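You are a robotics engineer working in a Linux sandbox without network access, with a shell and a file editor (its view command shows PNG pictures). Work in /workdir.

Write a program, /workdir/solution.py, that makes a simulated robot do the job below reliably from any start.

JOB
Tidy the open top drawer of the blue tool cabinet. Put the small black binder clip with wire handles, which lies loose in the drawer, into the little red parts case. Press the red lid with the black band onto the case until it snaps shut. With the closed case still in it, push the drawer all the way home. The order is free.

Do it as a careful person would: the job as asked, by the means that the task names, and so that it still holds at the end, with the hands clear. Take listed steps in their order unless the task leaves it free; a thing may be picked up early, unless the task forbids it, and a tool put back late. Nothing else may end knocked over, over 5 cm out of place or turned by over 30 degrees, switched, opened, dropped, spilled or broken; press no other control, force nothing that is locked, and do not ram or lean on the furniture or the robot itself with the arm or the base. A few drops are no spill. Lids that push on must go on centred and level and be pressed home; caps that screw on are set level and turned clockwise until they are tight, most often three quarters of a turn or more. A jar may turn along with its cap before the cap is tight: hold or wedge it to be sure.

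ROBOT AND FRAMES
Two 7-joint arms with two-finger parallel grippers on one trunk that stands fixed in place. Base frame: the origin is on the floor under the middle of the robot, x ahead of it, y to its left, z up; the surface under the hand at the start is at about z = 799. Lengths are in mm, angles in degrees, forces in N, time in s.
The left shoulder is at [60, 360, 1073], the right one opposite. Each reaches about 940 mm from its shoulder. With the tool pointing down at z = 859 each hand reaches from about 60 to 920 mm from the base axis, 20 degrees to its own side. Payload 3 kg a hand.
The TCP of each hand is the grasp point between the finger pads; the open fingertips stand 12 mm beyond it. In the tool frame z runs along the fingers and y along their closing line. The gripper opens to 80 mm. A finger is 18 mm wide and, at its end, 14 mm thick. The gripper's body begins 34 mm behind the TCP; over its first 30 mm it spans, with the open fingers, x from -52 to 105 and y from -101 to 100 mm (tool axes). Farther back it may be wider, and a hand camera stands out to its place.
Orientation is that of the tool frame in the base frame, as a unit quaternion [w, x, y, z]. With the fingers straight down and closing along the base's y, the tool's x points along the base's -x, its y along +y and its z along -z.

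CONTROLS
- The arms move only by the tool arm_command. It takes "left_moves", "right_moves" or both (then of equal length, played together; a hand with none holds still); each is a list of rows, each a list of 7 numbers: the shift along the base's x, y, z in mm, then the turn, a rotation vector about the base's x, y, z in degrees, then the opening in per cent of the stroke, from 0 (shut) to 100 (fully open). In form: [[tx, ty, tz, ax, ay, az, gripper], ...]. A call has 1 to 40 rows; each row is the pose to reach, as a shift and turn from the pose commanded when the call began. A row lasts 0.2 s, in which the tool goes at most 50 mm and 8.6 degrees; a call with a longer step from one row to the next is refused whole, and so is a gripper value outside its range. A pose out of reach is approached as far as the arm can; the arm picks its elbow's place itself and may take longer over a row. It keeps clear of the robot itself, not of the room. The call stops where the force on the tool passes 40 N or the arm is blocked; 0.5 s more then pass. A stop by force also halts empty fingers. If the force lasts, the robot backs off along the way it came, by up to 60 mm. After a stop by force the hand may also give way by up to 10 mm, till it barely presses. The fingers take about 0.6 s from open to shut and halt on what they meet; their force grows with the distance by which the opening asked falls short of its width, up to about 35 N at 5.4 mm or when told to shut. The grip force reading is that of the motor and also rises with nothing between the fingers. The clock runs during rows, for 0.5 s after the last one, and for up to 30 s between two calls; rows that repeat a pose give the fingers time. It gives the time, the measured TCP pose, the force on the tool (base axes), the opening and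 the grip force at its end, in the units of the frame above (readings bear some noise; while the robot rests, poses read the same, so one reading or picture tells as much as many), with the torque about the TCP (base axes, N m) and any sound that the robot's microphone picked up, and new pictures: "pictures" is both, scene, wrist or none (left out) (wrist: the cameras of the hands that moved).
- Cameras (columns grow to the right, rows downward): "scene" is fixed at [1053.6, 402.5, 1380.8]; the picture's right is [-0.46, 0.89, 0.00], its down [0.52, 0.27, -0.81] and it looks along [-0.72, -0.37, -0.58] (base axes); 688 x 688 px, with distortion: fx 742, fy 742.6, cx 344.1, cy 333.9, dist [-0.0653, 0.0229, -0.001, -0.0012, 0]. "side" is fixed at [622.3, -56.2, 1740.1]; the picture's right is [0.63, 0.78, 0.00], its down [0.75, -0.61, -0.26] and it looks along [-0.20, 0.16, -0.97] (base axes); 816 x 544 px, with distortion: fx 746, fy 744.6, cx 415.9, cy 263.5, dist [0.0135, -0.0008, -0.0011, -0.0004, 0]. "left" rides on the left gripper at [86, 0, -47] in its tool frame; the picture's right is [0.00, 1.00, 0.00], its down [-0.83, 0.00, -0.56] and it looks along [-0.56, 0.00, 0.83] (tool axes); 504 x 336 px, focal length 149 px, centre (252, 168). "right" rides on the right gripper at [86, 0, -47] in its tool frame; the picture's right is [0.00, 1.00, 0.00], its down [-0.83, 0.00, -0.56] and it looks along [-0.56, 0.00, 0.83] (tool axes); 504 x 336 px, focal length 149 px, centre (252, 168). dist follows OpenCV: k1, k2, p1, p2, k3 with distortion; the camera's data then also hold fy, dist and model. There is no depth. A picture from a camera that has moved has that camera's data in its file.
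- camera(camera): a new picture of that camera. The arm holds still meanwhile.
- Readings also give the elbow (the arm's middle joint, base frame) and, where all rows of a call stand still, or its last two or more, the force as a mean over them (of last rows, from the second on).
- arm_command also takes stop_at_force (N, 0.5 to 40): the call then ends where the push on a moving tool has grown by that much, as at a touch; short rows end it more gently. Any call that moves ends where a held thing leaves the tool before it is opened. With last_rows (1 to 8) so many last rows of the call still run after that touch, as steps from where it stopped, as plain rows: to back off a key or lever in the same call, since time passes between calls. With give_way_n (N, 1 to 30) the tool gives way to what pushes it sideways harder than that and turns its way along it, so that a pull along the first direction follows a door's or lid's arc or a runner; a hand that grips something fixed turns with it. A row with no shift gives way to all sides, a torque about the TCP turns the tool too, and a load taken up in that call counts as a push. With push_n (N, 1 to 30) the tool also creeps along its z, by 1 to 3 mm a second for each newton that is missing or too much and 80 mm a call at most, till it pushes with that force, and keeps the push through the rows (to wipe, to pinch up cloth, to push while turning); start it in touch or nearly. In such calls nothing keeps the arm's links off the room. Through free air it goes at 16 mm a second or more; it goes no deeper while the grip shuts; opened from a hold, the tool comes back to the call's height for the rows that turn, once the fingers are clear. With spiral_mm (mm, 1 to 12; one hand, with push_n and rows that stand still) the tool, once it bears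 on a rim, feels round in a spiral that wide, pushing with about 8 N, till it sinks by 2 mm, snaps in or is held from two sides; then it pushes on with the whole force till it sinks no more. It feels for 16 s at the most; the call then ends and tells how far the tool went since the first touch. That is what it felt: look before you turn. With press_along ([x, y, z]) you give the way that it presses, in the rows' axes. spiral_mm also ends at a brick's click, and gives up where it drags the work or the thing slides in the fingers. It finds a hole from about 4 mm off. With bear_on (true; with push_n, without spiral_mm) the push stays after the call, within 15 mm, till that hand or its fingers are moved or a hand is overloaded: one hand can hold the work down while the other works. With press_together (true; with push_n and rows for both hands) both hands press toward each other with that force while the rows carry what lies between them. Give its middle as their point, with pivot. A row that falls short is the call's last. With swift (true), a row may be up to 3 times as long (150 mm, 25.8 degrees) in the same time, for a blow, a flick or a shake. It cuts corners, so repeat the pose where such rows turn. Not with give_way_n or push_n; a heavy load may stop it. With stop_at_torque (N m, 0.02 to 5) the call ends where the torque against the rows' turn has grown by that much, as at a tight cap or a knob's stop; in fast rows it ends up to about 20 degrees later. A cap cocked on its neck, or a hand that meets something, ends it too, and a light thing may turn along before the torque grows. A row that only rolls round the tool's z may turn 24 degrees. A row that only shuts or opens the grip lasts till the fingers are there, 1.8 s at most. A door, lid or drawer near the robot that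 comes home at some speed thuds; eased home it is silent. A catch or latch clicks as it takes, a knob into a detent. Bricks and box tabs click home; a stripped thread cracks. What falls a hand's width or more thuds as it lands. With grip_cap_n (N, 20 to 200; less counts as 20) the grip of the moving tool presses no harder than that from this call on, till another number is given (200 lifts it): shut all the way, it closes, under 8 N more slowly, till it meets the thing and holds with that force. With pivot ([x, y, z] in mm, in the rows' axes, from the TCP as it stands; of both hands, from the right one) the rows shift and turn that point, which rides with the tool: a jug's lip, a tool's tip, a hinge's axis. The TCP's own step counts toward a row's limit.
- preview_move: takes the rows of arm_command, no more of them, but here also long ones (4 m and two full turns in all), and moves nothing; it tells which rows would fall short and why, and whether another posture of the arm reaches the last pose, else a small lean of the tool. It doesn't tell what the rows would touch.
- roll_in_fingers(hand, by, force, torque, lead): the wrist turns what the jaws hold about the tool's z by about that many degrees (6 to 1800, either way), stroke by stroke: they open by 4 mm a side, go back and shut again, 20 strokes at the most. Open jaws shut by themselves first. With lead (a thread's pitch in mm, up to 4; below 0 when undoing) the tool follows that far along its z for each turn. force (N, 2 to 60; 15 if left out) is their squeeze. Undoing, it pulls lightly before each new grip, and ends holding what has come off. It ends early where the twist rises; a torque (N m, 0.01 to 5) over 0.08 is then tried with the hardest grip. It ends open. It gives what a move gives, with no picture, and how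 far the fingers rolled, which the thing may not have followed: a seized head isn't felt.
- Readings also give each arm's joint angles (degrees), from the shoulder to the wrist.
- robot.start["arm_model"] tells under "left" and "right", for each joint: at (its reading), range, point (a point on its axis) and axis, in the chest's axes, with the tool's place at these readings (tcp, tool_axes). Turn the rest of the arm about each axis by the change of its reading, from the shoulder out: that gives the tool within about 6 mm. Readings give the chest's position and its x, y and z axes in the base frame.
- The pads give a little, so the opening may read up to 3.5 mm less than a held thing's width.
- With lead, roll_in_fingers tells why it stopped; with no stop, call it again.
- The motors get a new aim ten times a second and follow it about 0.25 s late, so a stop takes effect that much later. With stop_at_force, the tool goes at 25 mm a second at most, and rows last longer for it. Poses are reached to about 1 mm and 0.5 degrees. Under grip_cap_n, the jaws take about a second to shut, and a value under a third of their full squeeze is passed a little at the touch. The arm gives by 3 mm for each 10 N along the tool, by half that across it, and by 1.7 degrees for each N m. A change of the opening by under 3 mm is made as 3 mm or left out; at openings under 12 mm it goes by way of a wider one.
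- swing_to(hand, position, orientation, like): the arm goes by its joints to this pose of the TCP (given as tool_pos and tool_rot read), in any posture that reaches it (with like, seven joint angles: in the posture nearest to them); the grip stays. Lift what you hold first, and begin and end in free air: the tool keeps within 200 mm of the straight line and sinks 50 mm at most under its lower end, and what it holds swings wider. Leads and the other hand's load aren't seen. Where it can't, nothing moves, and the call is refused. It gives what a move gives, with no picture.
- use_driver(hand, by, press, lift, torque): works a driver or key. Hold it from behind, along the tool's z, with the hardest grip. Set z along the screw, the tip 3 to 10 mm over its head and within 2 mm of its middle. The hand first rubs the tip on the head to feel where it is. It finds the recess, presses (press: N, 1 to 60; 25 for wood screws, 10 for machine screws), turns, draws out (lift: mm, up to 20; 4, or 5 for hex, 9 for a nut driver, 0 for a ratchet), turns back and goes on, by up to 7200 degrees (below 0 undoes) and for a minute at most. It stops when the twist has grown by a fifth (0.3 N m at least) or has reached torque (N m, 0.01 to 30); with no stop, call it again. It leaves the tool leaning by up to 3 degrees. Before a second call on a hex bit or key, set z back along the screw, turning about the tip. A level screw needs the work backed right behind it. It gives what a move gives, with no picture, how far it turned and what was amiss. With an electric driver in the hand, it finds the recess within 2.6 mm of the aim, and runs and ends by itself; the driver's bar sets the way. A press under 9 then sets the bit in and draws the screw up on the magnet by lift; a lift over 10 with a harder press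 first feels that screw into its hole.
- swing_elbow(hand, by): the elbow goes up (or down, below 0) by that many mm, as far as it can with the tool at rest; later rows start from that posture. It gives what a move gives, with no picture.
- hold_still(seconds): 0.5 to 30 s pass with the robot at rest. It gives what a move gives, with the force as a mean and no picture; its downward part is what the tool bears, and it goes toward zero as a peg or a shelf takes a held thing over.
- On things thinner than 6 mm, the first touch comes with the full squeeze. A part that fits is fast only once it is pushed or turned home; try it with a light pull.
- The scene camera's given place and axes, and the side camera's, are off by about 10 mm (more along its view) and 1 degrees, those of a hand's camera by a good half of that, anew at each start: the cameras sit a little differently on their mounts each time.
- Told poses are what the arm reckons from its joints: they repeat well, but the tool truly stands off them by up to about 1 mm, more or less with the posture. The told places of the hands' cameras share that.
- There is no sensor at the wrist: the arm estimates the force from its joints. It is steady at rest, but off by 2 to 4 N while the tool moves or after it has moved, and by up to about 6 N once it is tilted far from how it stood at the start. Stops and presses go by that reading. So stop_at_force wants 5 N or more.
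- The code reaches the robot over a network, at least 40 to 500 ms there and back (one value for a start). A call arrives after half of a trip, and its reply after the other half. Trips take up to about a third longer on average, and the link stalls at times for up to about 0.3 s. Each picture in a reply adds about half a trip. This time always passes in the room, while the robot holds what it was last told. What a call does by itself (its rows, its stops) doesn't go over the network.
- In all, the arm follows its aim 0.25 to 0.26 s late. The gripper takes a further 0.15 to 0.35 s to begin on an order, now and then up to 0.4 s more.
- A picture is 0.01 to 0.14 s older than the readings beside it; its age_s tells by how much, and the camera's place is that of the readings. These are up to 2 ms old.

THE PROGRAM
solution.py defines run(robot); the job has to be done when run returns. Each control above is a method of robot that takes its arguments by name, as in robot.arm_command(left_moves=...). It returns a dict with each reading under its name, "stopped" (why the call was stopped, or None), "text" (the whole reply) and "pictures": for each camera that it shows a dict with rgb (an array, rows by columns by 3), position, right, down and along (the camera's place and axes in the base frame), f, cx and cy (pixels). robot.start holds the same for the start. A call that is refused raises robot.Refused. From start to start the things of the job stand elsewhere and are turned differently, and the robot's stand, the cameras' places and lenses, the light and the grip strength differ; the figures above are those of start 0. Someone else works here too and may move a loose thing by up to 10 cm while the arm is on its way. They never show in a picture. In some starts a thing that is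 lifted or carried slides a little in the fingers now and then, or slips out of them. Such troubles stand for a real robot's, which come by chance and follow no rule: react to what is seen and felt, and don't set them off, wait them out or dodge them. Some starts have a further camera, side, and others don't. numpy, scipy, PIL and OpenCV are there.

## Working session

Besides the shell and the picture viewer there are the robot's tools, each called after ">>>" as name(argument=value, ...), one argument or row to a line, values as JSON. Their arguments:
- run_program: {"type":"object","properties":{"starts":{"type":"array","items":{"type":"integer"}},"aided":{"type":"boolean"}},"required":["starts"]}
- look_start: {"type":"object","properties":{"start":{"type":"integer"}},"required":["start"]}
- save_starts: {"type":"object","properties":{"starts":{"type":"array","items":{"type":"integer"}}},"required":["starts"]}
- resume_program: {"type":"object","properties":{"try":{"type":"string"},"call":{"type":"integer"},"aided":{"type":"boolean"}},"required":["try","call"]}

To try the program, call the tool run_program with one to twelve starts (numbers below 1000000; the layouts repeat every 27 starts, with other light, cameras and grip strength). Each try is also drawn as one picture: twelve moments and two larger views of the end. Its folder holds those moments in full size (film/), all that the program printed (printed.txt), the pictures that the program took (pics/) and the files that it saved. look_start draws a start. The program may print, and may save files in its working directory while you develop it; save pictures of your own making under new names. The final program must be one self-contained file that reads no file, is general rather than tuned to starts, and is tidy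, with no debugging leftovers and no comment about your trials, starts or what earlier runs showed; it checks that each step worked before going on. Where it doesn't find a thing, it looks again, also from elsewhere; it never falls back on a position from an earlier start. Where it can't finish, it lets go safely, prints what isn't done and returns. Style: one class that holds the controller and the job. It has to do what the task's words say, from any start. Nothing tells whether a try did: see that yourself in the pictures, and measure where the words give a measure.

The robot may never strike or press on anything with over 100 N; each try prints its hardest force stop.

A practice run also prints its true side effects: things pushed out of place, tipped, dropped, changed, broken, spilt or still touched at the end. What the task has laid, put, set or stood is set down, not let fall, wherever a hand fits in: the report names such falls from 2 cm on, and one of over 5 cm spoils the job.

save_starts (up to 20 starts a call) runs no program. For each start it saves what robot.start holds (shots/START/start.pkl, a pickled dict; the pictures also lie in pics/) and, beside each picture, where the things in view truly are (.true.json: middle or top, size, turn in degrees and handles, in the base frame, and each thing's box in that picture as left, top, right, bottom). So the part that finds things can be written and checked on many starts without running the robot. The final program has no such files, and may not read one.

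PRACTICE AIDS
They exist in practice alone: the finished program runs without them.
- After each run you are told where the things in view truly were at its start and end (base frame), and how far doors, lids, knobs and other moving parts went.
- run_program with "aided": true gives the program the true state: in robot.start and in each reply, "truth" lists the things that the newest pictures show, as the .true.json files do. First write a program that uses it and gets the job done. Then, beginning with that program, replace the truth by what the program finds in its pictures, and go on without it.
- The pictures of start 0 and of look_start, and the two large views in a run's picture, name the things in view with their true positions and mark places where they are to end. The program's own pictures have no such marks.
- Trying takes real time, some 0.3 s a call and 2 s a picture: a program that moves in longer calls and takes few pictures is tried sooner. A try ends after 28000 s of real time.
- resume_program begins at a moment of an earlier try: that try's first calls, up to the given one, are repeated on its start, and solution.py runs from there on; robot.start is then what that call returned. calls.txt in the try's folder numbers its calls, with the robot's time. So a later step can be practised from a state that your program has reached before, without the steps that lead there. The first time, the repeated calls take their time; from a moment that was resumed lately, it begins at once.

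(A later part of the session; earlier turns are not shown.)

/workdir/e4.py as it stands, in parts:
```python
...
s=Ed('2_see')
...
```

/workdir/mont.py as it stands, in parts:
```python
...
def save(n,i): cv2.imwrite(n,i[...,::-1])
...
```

>>> run_program(
  starts=[63337,63339,63340],
  aided=false,
)

```text
start 63337: the program ran to its end; ended at 287 s after 156 calls; force stops 0; side effects: none; picture: runs/063_start63337/film.png
truly, at the start (base frame, mm): binder clip middle [522.0, 177.0, 807.0], turned 157.0 degrees; red fuse case middle [608.0, 145.0, 819.0], turned -63.0 degrees; top tool cabinet drawer middle [451.0, 0.0, 841.0], slid to 330.0 (shut 0.0, open 375.0); lab oven heat dial middle [649.0, -160.0, 1032.0], turned to 0.0 degrees (shut 0.0, open 270.0); fuse case lid middle [480.0, -150.0, 806.0], turned 90.0 degrees; lab oven door middle [666.0, -3.0, 1315.0], turned to 0.0 degrees (shut 0.0, open 110.0)
truly, at the end (base frame, mm): top tool cabinet drawer middle [781.0, 0.0, 841.0], slid to -0.0 (shut 0.0, open 375.0); lab oven heat dial middle [649.0, -160.0, 1032.0], turned to 0.0 degrees (shut 0.0, open 270.0); second tool cabinet drawer middle [781.0, 0.0, 694.0], slid to 0.0 (shut 0.0, open 375.0); lab oven door middle [666.0, -3.0, 1315.0], turned to 0.0 degrees (shut 0.0, open 110.0); fuse case lid middle [938.0, 144.0, 846.0], turned -63.0 degrees; third tool cabinet drawer middle [781.0, 0.0, 547.0], slid to 0.0 (shut 0.0, open 375.0)
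truly, parts that move: top tool cabinet drawer slides from 0 (shut) to 375 (open) mm: 330 at the start, 0 to 371.6 on the way, -0 at the end; lab oven heat dial turns from 0 (shut) to 270 (open) degrees: 0 at the start, 0 to 0 on the way, 0 at the end; lab oven door turns from 0 (shut) to 110 (open) degrees: 0 at the start, 0 to 0 on the way, 0 at the end; second tool cabinet drawer slides from 0 (shut) to 375 (open) mm: 0 at the start, 0 to 0 on the way, 0 at the end; third tool cabinet drawer slides from 0 (shut) to 375 (open) mm: 0 at the start, 0 to 0 on the way, 0 at the end
The job is done.

start 63339: the program ran to its end; ended at 269 s after 158 calls; force stops 0; side effects: none; picture: runs/063_start63339/film.png
truly, at the start (base frame, mm): binder clip middle [664.0, 317.0, 807.0], turned -53.0 degrees; red fuse case middle [571.0, 45.0, 819.0], turned 142.0 degrees; top tool cabinet drawer middle [531.0, 105.0, 841.0], slid to 330.0 (shut 0.0, open 375.0); lab oven heat dial middle [558.0, -148.0, 1032.0], turned to -0.0 degrees (shut 0.0, open 270.0); fuse case lid middle [445.0, -21.0, 806.0], turned 45.0 degrees; lab oven door middle [681.0, -49.0, 1315.0], turned to 0.0 degrees (shut 0.0, open 110.0)
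truly, at the end (base frame, mm): red fuse case middle [805.0, -188.0, 819.0], turned 142.0 degrees; top tool cabinet drawer middle [764.0, -128.0, 841.0], slid to -0.0 (shut 0.0, open 375.0); lab oven heat dial middle [558.0, -148.0, 1032.0], turned to -0.0 degrees (shut 0.0, open 270.0); fuse case lid middle [805.0, -188.0, 846.0], turned 142.0 degrees; second tool cabinet drawer middle [764.0, -128.0, 694.0], slid to 0.0 (shut 0.0, open 375.0); lab oven door middle [681.0, -49.0, 1315.0], turned to 0.0 degrees (shut 0.0, open 110.0); third tool cabinet drawer middle [764.0, -128.0, 547.0], slid to 0.0 (shut 0.0, open 375.0)
truly, parts that move: top tool cabinet drawer slides from 0 (shut) to 375 (open) mm: 330 at the start, -0 to 330 on the way, -0 at the end; lab oven heat dial turns from 0 (shut) to 270 (open) degrees: -0 at the start, -0 to -0 on the way, -0 at the end; lab oven door turns from 0 (shut) to 110 (open) degrees: 0 at the start, 0 to 0 on the way, 0 at the end; second tool cabinet drawer slides from 0 (shut) to 375 (open) mm: 0 at the start, 0 to 0 on the way, 0 at the end; third tool cabinet drawer slides from 0 (shut) to 375 (open) mm: 0 at the start, 0 to 0 on the way, 0 at the end
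Setback: the clip is no longer where it was
The job is done.

start 63340: the program ran to its end; ended at 282 s after 181 calls; force stops 0; side effects: none; picture: runs/063_start63340/film.png
truly, at the start (base frame, mm): binder clip middle [609.0, 89.0, 807.0], turned -28.0 degrees; red fuse case middle [562.0, -155.0, 819.0], turned 80.0 degrees; top tool cabinet drawer middle [451.0, 0.0, 841.0], slid to 330.0 (shut 0.0, open 375.0); lab oven heat dial middle [649.0, -160.0, 1032.0], turned to -0.0 degrees (shut 0.0, open 270.0); lab oven door middle [666.0, -3.0, 1315.0], turned to 0.0 degrees (shut 0.0, open 110.0); fuse case lid middle [480.0, -150.0, 806.0], turned 90.0 degrees
truly, at the end (base frame, mm): red fuse case middle [893.0, -156.0, 819.0], turned 80.0 degrees; top tool cabinet drawer middle [781.0, 0.0, 841.0], slid to -0.0 (shut 0.0, open 375.0); lab oven heat dial middle [649.0, -160.0, 1032.0], turned to -0.0 degrees (shut 0.0, open 270.0); second tool cabinet drawer middle [781.0, 0.0, 694.0], slid to 0.0 (shut 0.0, open 375.0); fuse case lid middle [893.0, -156.0, 846.0], turned 80.0 degrees; lab oven door middle [666.0, -3.0, 1315.0], turned to 0.0 degrees (shut 0.0, open 110.0); third tool cabinet drawer middle [781.0, 0.0, 547.0], slid to 0.0 (shut 0.0, open 375.0)
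truly, parts that move: top tool cabinet drawer slides from 0 (shut) to 375 (open) mm: 330 at the start, 0 to 370.4 on the way, -0 at the end; lab oven heat dial turns from 0 (shut) to 270 (open) degrees: -0 at the start, -0 to -0 on the way, -0 at the end; lab oven door turns from 0 (shut) to 110 (open) degrees: 0 at the start, 0 to 0 on the way, 0 at the end; second tool cabinet drawer slides from 0 (shut) to 375 (open) mm: 0 at the start, 0 to 0 on the way, 0 at the end; third tool cabinet drawer slides from 0 (shut) to 375 (open) mm: 0 at the start, 0 to 0 on the way, 0 at the end
The job is done.
```

```bash
cd /workdir && cmp solution.py final_058.py && echo same && python3 t83.py 062; python3 t83.py 063; ls -la viz/case_06*; wc -l solution.py
```

```text
same
-rw-r--r-- 1 agent agent 1452446 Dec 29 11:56 viz/case_062_0.png
-rw-r--r-- 1 agent agent 1544965 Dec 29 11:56 viz/case_062_1.png
-rw-r--r-- 1 agent agent  824136 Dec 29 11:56 viz/case_063_0.png
1881 solution.py
```

View /workdir/viz/case_062_0.png

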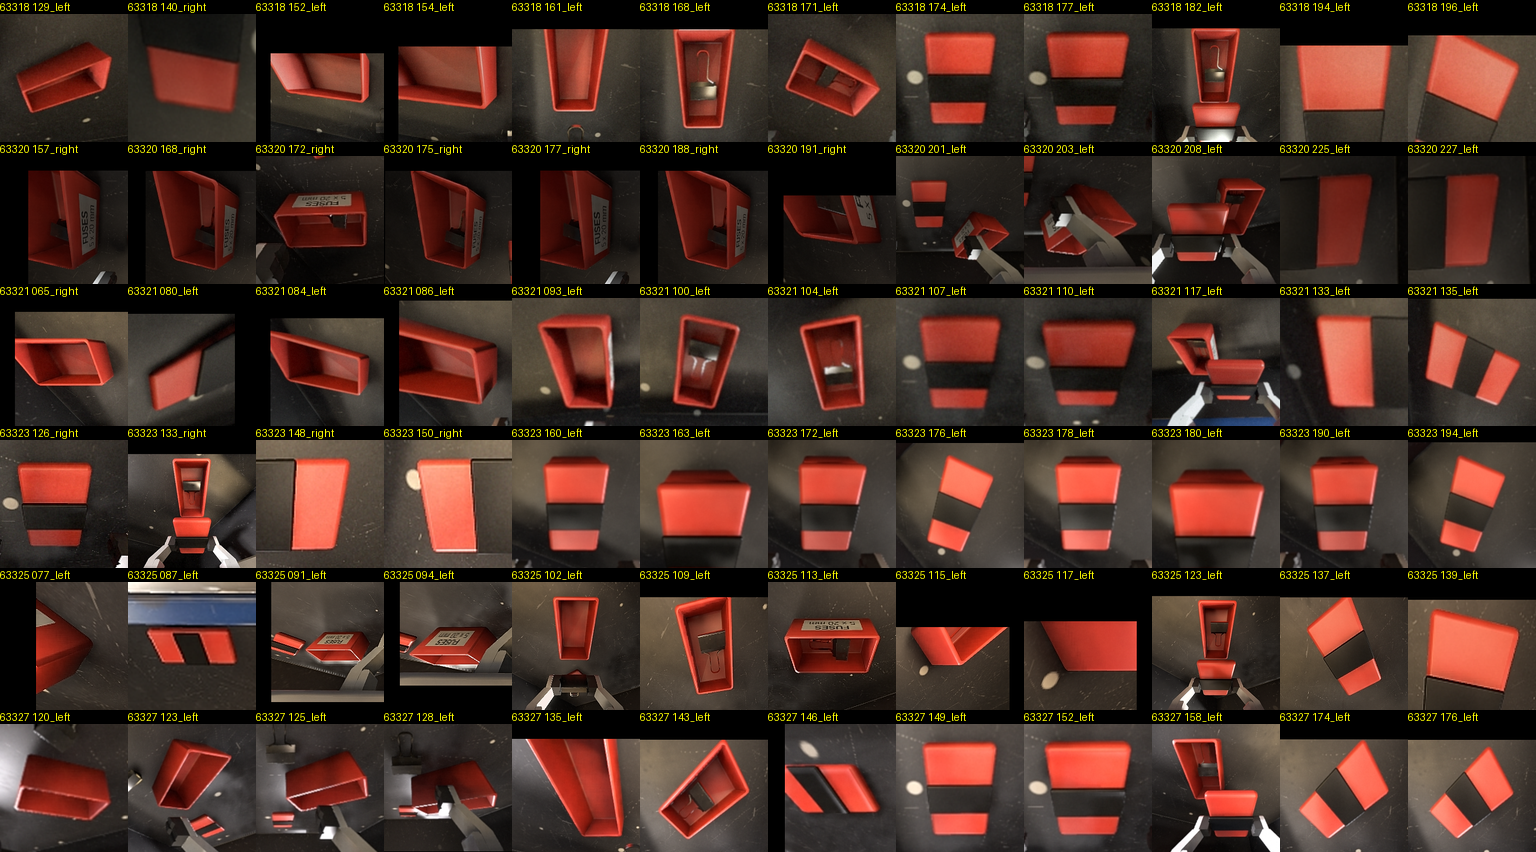

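View /workdir/viz/case_062_1.png

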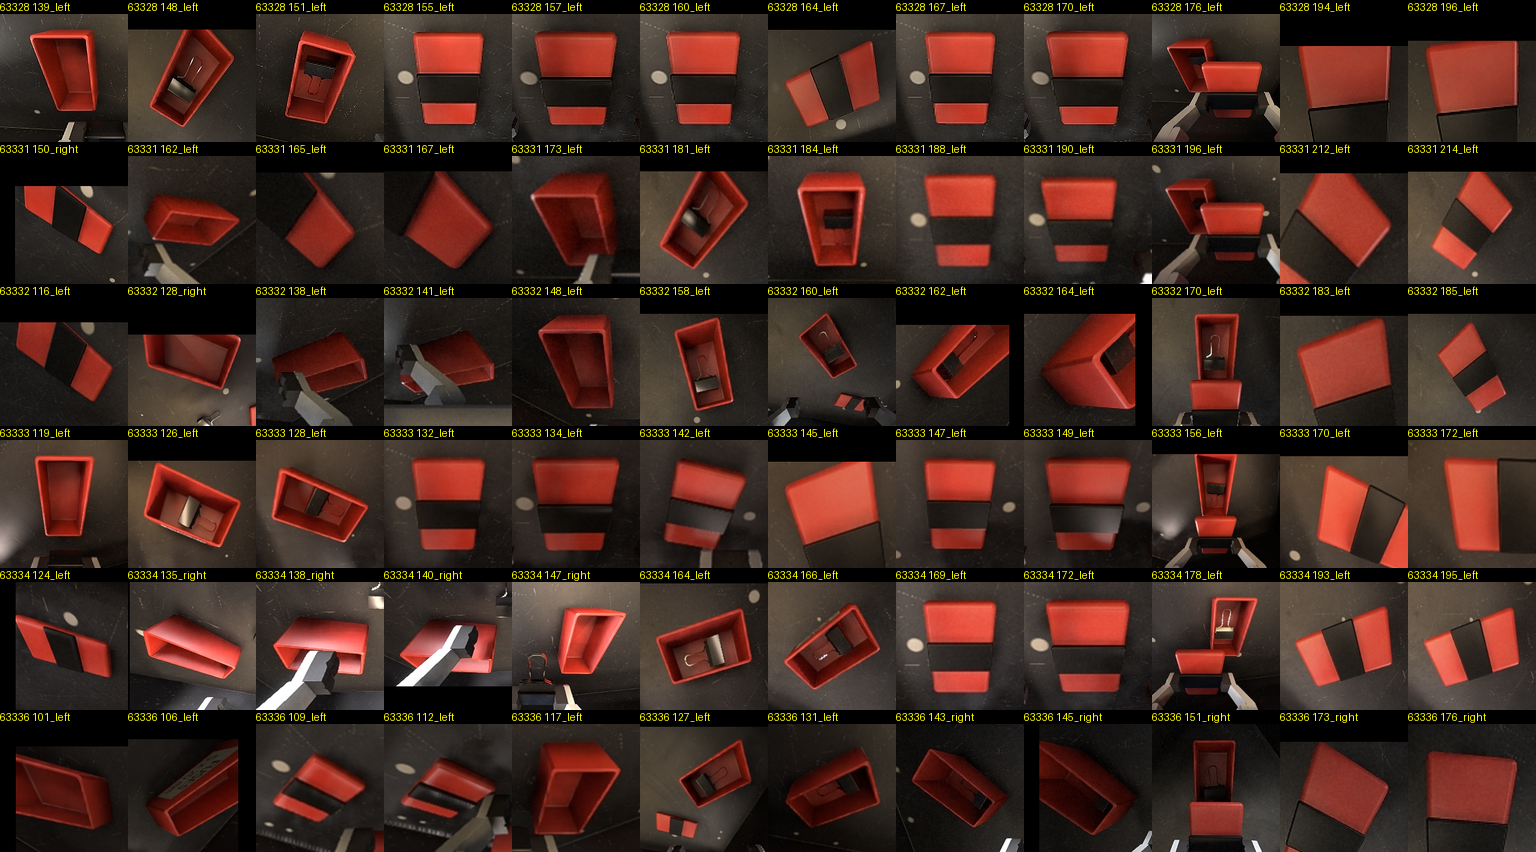

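View /workdir/viz/case_063_0.png

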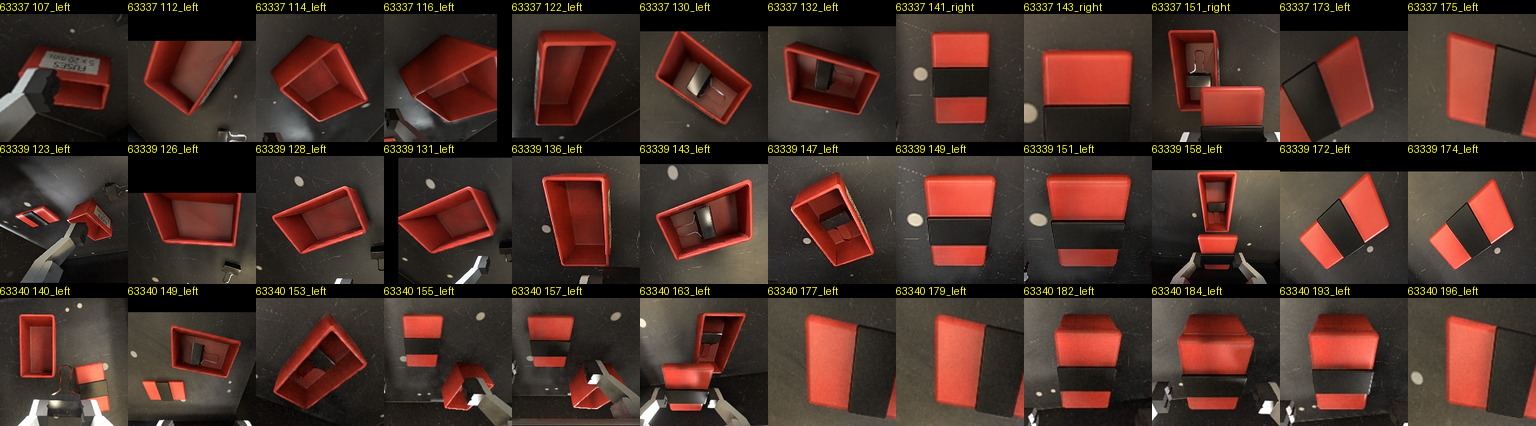

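```bash
cd /workdir && cat t83.py; echo ------; cat t84.py
```

```text
import sys,glob,os,json,numpy as np,cv2
from PIL import Image,ImageDraw
runs=sorted(glob.glob('runs/%s_start*'%sys.argv[1]))
N=12;S=128
for part in range(0,len(runs),6):
    rs=runs[part:part+6]
    im=Image.new('RGB',(N*S,len(rs)*(S+14)))
    d=ImageDraw.Draw(im)
    for r,run in enumerate(rs):
        ps=[p for p in sorted(glob.glob(run+'/pics/*.png')) if p.endswith(('left.png','right.png'))]
        tiles=[]
        for p in ps[::-1]:
            a=np.array(Image.open(p).convert('RGB')).astype(float)
            m=((a[...,0]>1.9*a[...,1]+10)&(a[...,0]>1.9*a[...,2]+10)).astype(np.uint8)
            m=cv2.morphologyEx(m,cv2.MORPH_CLOSE,np.ones((31,31)))
            n,l,st,c=cv2.connectedComponentsWithStats(m)
            if n<2: continue
            k=1+st[1:,4].argmax()
            if st[k,4]<900: continue
            h=int(max(st[k,2],st[k,3])*0.62)+6;x,y=st[k,0]+st[k,2]//2,st[k,1]+st[k,3]//2
            t=Image.open(p).convert('RGB').crop((x-h,y-h,x+h,y+h)).resize((S,S),Image.LANCZOS)
            tiles.append((os.path.basename(p)[:-4],t))
            if len(tiles)==N: break
        for c,(n,t) in enumerate(tiles[::-1]):
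            im.paste(t,(c*S,r*(S+14)+14)); d.text((c*S,r*(S+14)+1),run.split('start')[1]+' '+n,fill='yellow')
    im.save('viz/case_%s_%d.png'%(sys.argv[1],part//6))
------
import sys,glob,os
from PIL import Image,ImageDraw
run,a,b=sys.argv[1],int(sys.argv[2]),int(sys.argv[3])
ps=[p for p in sorted(glob.glob('runs/%s/pics/*.png'%run)) if p.endswith(('left.png','right.png')) and a<=int(os.path.basename(p)[:3])<=b]
W,H=302,202
im=Image.new('RGB',(5*W,((len(ps)+4)//5)*H)); d=ImageDraw.Draw(im)
for i,p in enumerate(ps):
    im.paste(Image.open(p).convert('RGB').resize((W,H),Image.LANCZOS),(i%5*W,i//5*H)); d.text((i%5*W+2,i//5*H+2),os.path.basename(p),fill='yellow')
im.save('viz/seq_%s.png'%run); print(len(ps))
```

```bash
cd /workdir && ls runs | tail -30; ls runs/062_start63320; python3 - <<'E'
from PIL import Image, ImageDraw
import numpy as np, glob, os
ps=['172_right','175_right','188_right','208_left']
im=Image.new('RGB',(2*756,2*504)); d=ImageDraw.Draw(im)
for i,n in enumerate(ps):
    a=np.array(Image.open('runs/062_start63320/pics/%s.png'%n).convert('RGB'))/255.
    t=Image.fromarray((255*a**0.55).astype('uint8')).resize((756,504),Image.LANCZOS)
    im.paste(t,(i%2*756,i//2*504)); d.text((i%2*756+3,i//2*504+3),n,fill='yellow')
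im.save('viz/close_63320.png')
E
for r in runs/059_* runs/062_* runs/063_*; do echo "== $r: $(grep -ci 'slip' $r/printed.txt) | $(tail -1 $r/printed.txt)"; done; grep -n "open(\|np.load\|pickle\|truth\|imwrite\|\.save(" solution.py | head; grep -n "^class \|^def " solution.py
```

```text
059_start33318
059_start33319
059_start33320
059_start33322
059_start33325
059_start33327
059_start33329
059_start33332
059_start33333
059_start33338
059_start33341
059_start33344
060_start33320
060_start33325
061_start33320
062_start63318
062_start63320
062_start63321
062_start63323
062_start63325
062_start63327
062_start63328
062_start63331
062_start63332
062_start63333
062_start63334
062_start63336
063_start63337
063_start63339
063_start63340
calls.txt
film
film.png
pics
printed.txt
solution.py
== runs/059_start33318: 0 | The job is done.
== runs/059_start33319: 0 | The job is done.
== runs/059_start33320: 3 | The job is done.
== runs/059_start33322: 0 | The job is done.
== runs/059_start33325: 0 | The job is done.
== runs/059_start33327: 1 | The job is done.
== runs/059_start33329: 0 | The job is done.
== runs/059_start33332: 0 | The job is done.
== runs/059_start33333: 0 | The job is done.
== runs/059_start33338: 1 | The job is done.
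== runs/059_start33341: 0 | The job is done.
== runs/059_start33344: 0 | The job is done.
== runs/062_start63318: 0 | The job is done.
== runs/062_start63320: 0 | The job is done.
== runs/062_start63321: 0 | The job is done.
== runs/062_start63323: 0 | The job is done.
== runs/062_start63325: 0 | The job is done.
== runs/062_start63327: 0 | The job is done.
== runs/062_start63328: 0 | The job is done.
== runs/062_start63331: 1 | The job is done.
== runs/062_start63332: 0 | The job is done.
== runs/062_start63333: 1 | The job is done.
== runs/062_start63334: 0 | The job is done.
== runs/062_start63336: 0 | The job is done.
== runs/063_start63337: 0 | The job is done.
== runs/063_start63339: 0 | The job is done.
== runs/063_start63340: 0 | The job is done.
22:class DrawerTidier:
1880:def run(robot):
```

View /workdir/viz/close_63320.png

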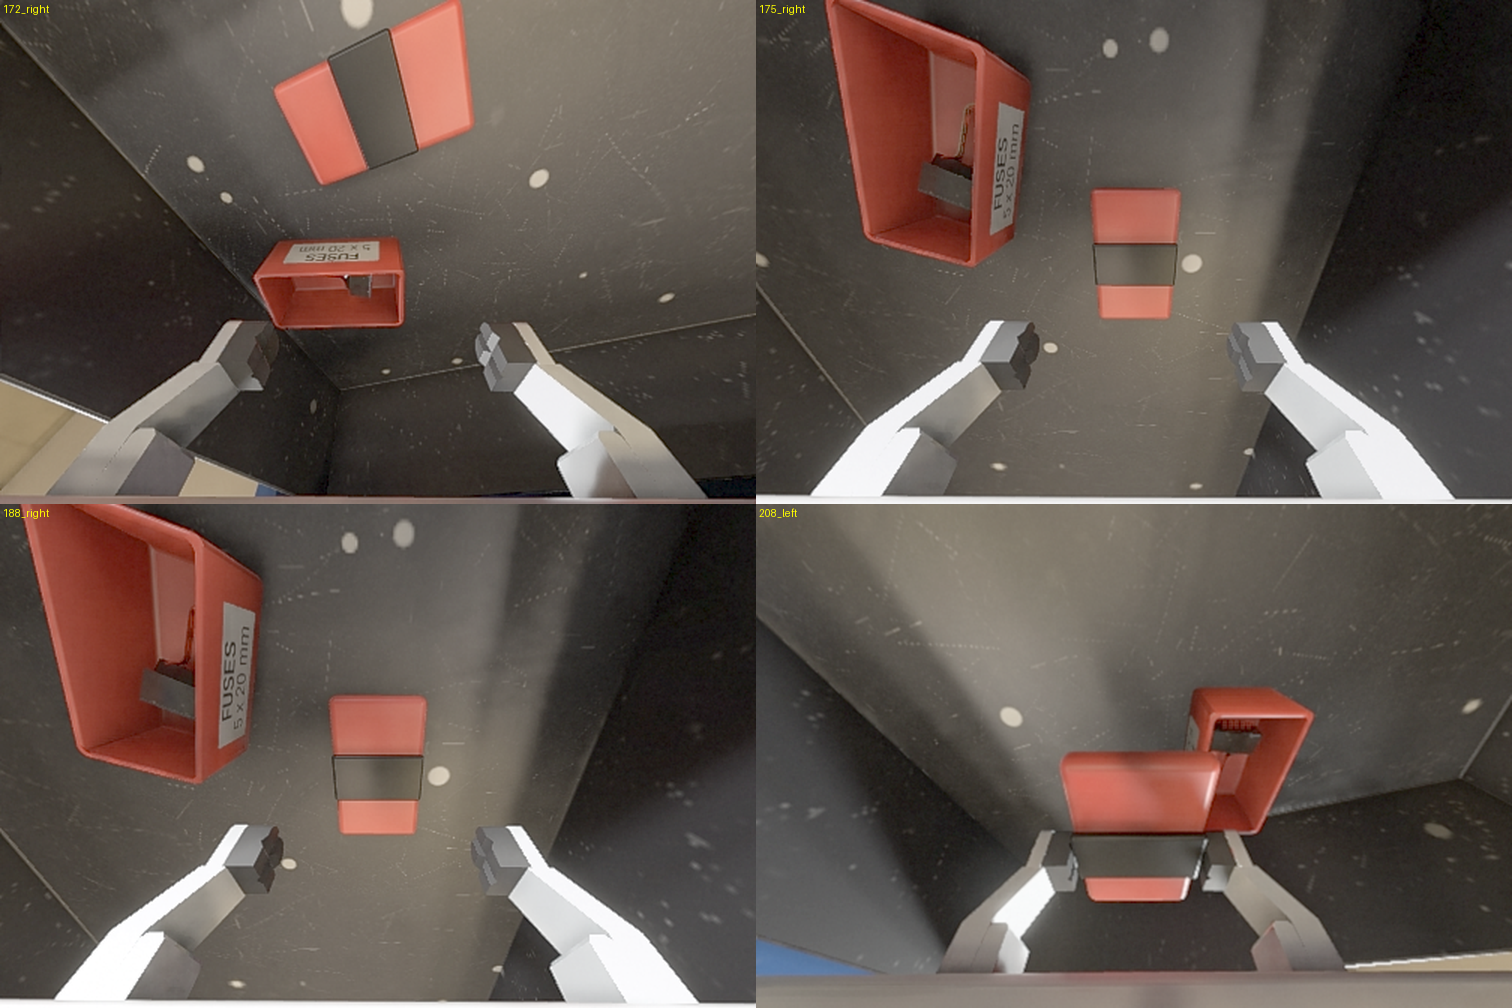

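```bash
cd /workdir && for r in runs/059_* runs/062_* runs/063_*; do cmp -s $r/solution.py solution.py || echo "DIFFERENT $r"; n=$(grep -vc "The job is done" $r/printed.txt); if [ $n -gt 0 ]; then echo "== $r"; grep -v "The job is done" $r/printed.txt; fi; done
```

```text
== runs/059_start33318
Setback: the clip is no longer where it was
== runs/059_start33320
Setback: the clip has slipped out of the fingers
Setback: the clip is no longer where it was
Setback: the clip was not gripped properly
Setback: what the left hand held has slipped out
Setback: the clip is no longer where it was
Setback: what the left hand held has slipped out
== runs/059_start33325
Setback: the case cannot be reached with the clip in hand
Setback: the clip is no longer where it was
== runs/059_start33327
Setback: what the left hand held has slipped out
== runs/059_start33338
Setback: what the left hand held has slipped out
== runs/062_start63318
Setback: the case is no longer where it was
== runs/062_start63320
Setback: the clip is no longer where it was
Setback: the case cannot be reached with the lid in hand
Setback: the case cannot be reached with the lid in hand
== runs/062_start63328
Setback: the lid is no longer where it was
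== runs/062_start63331
Setback: what the left hand held has slipped out
== runs/062_start63332
Setback: the clip is no longer where it was
== runs/062_start63333
Setback: what the left hand held has slipped out
== runs/062_start63334
Setback: the clip is no longer where it was
== runs/063_start63339
Setback: the clip is no longer where it was
```

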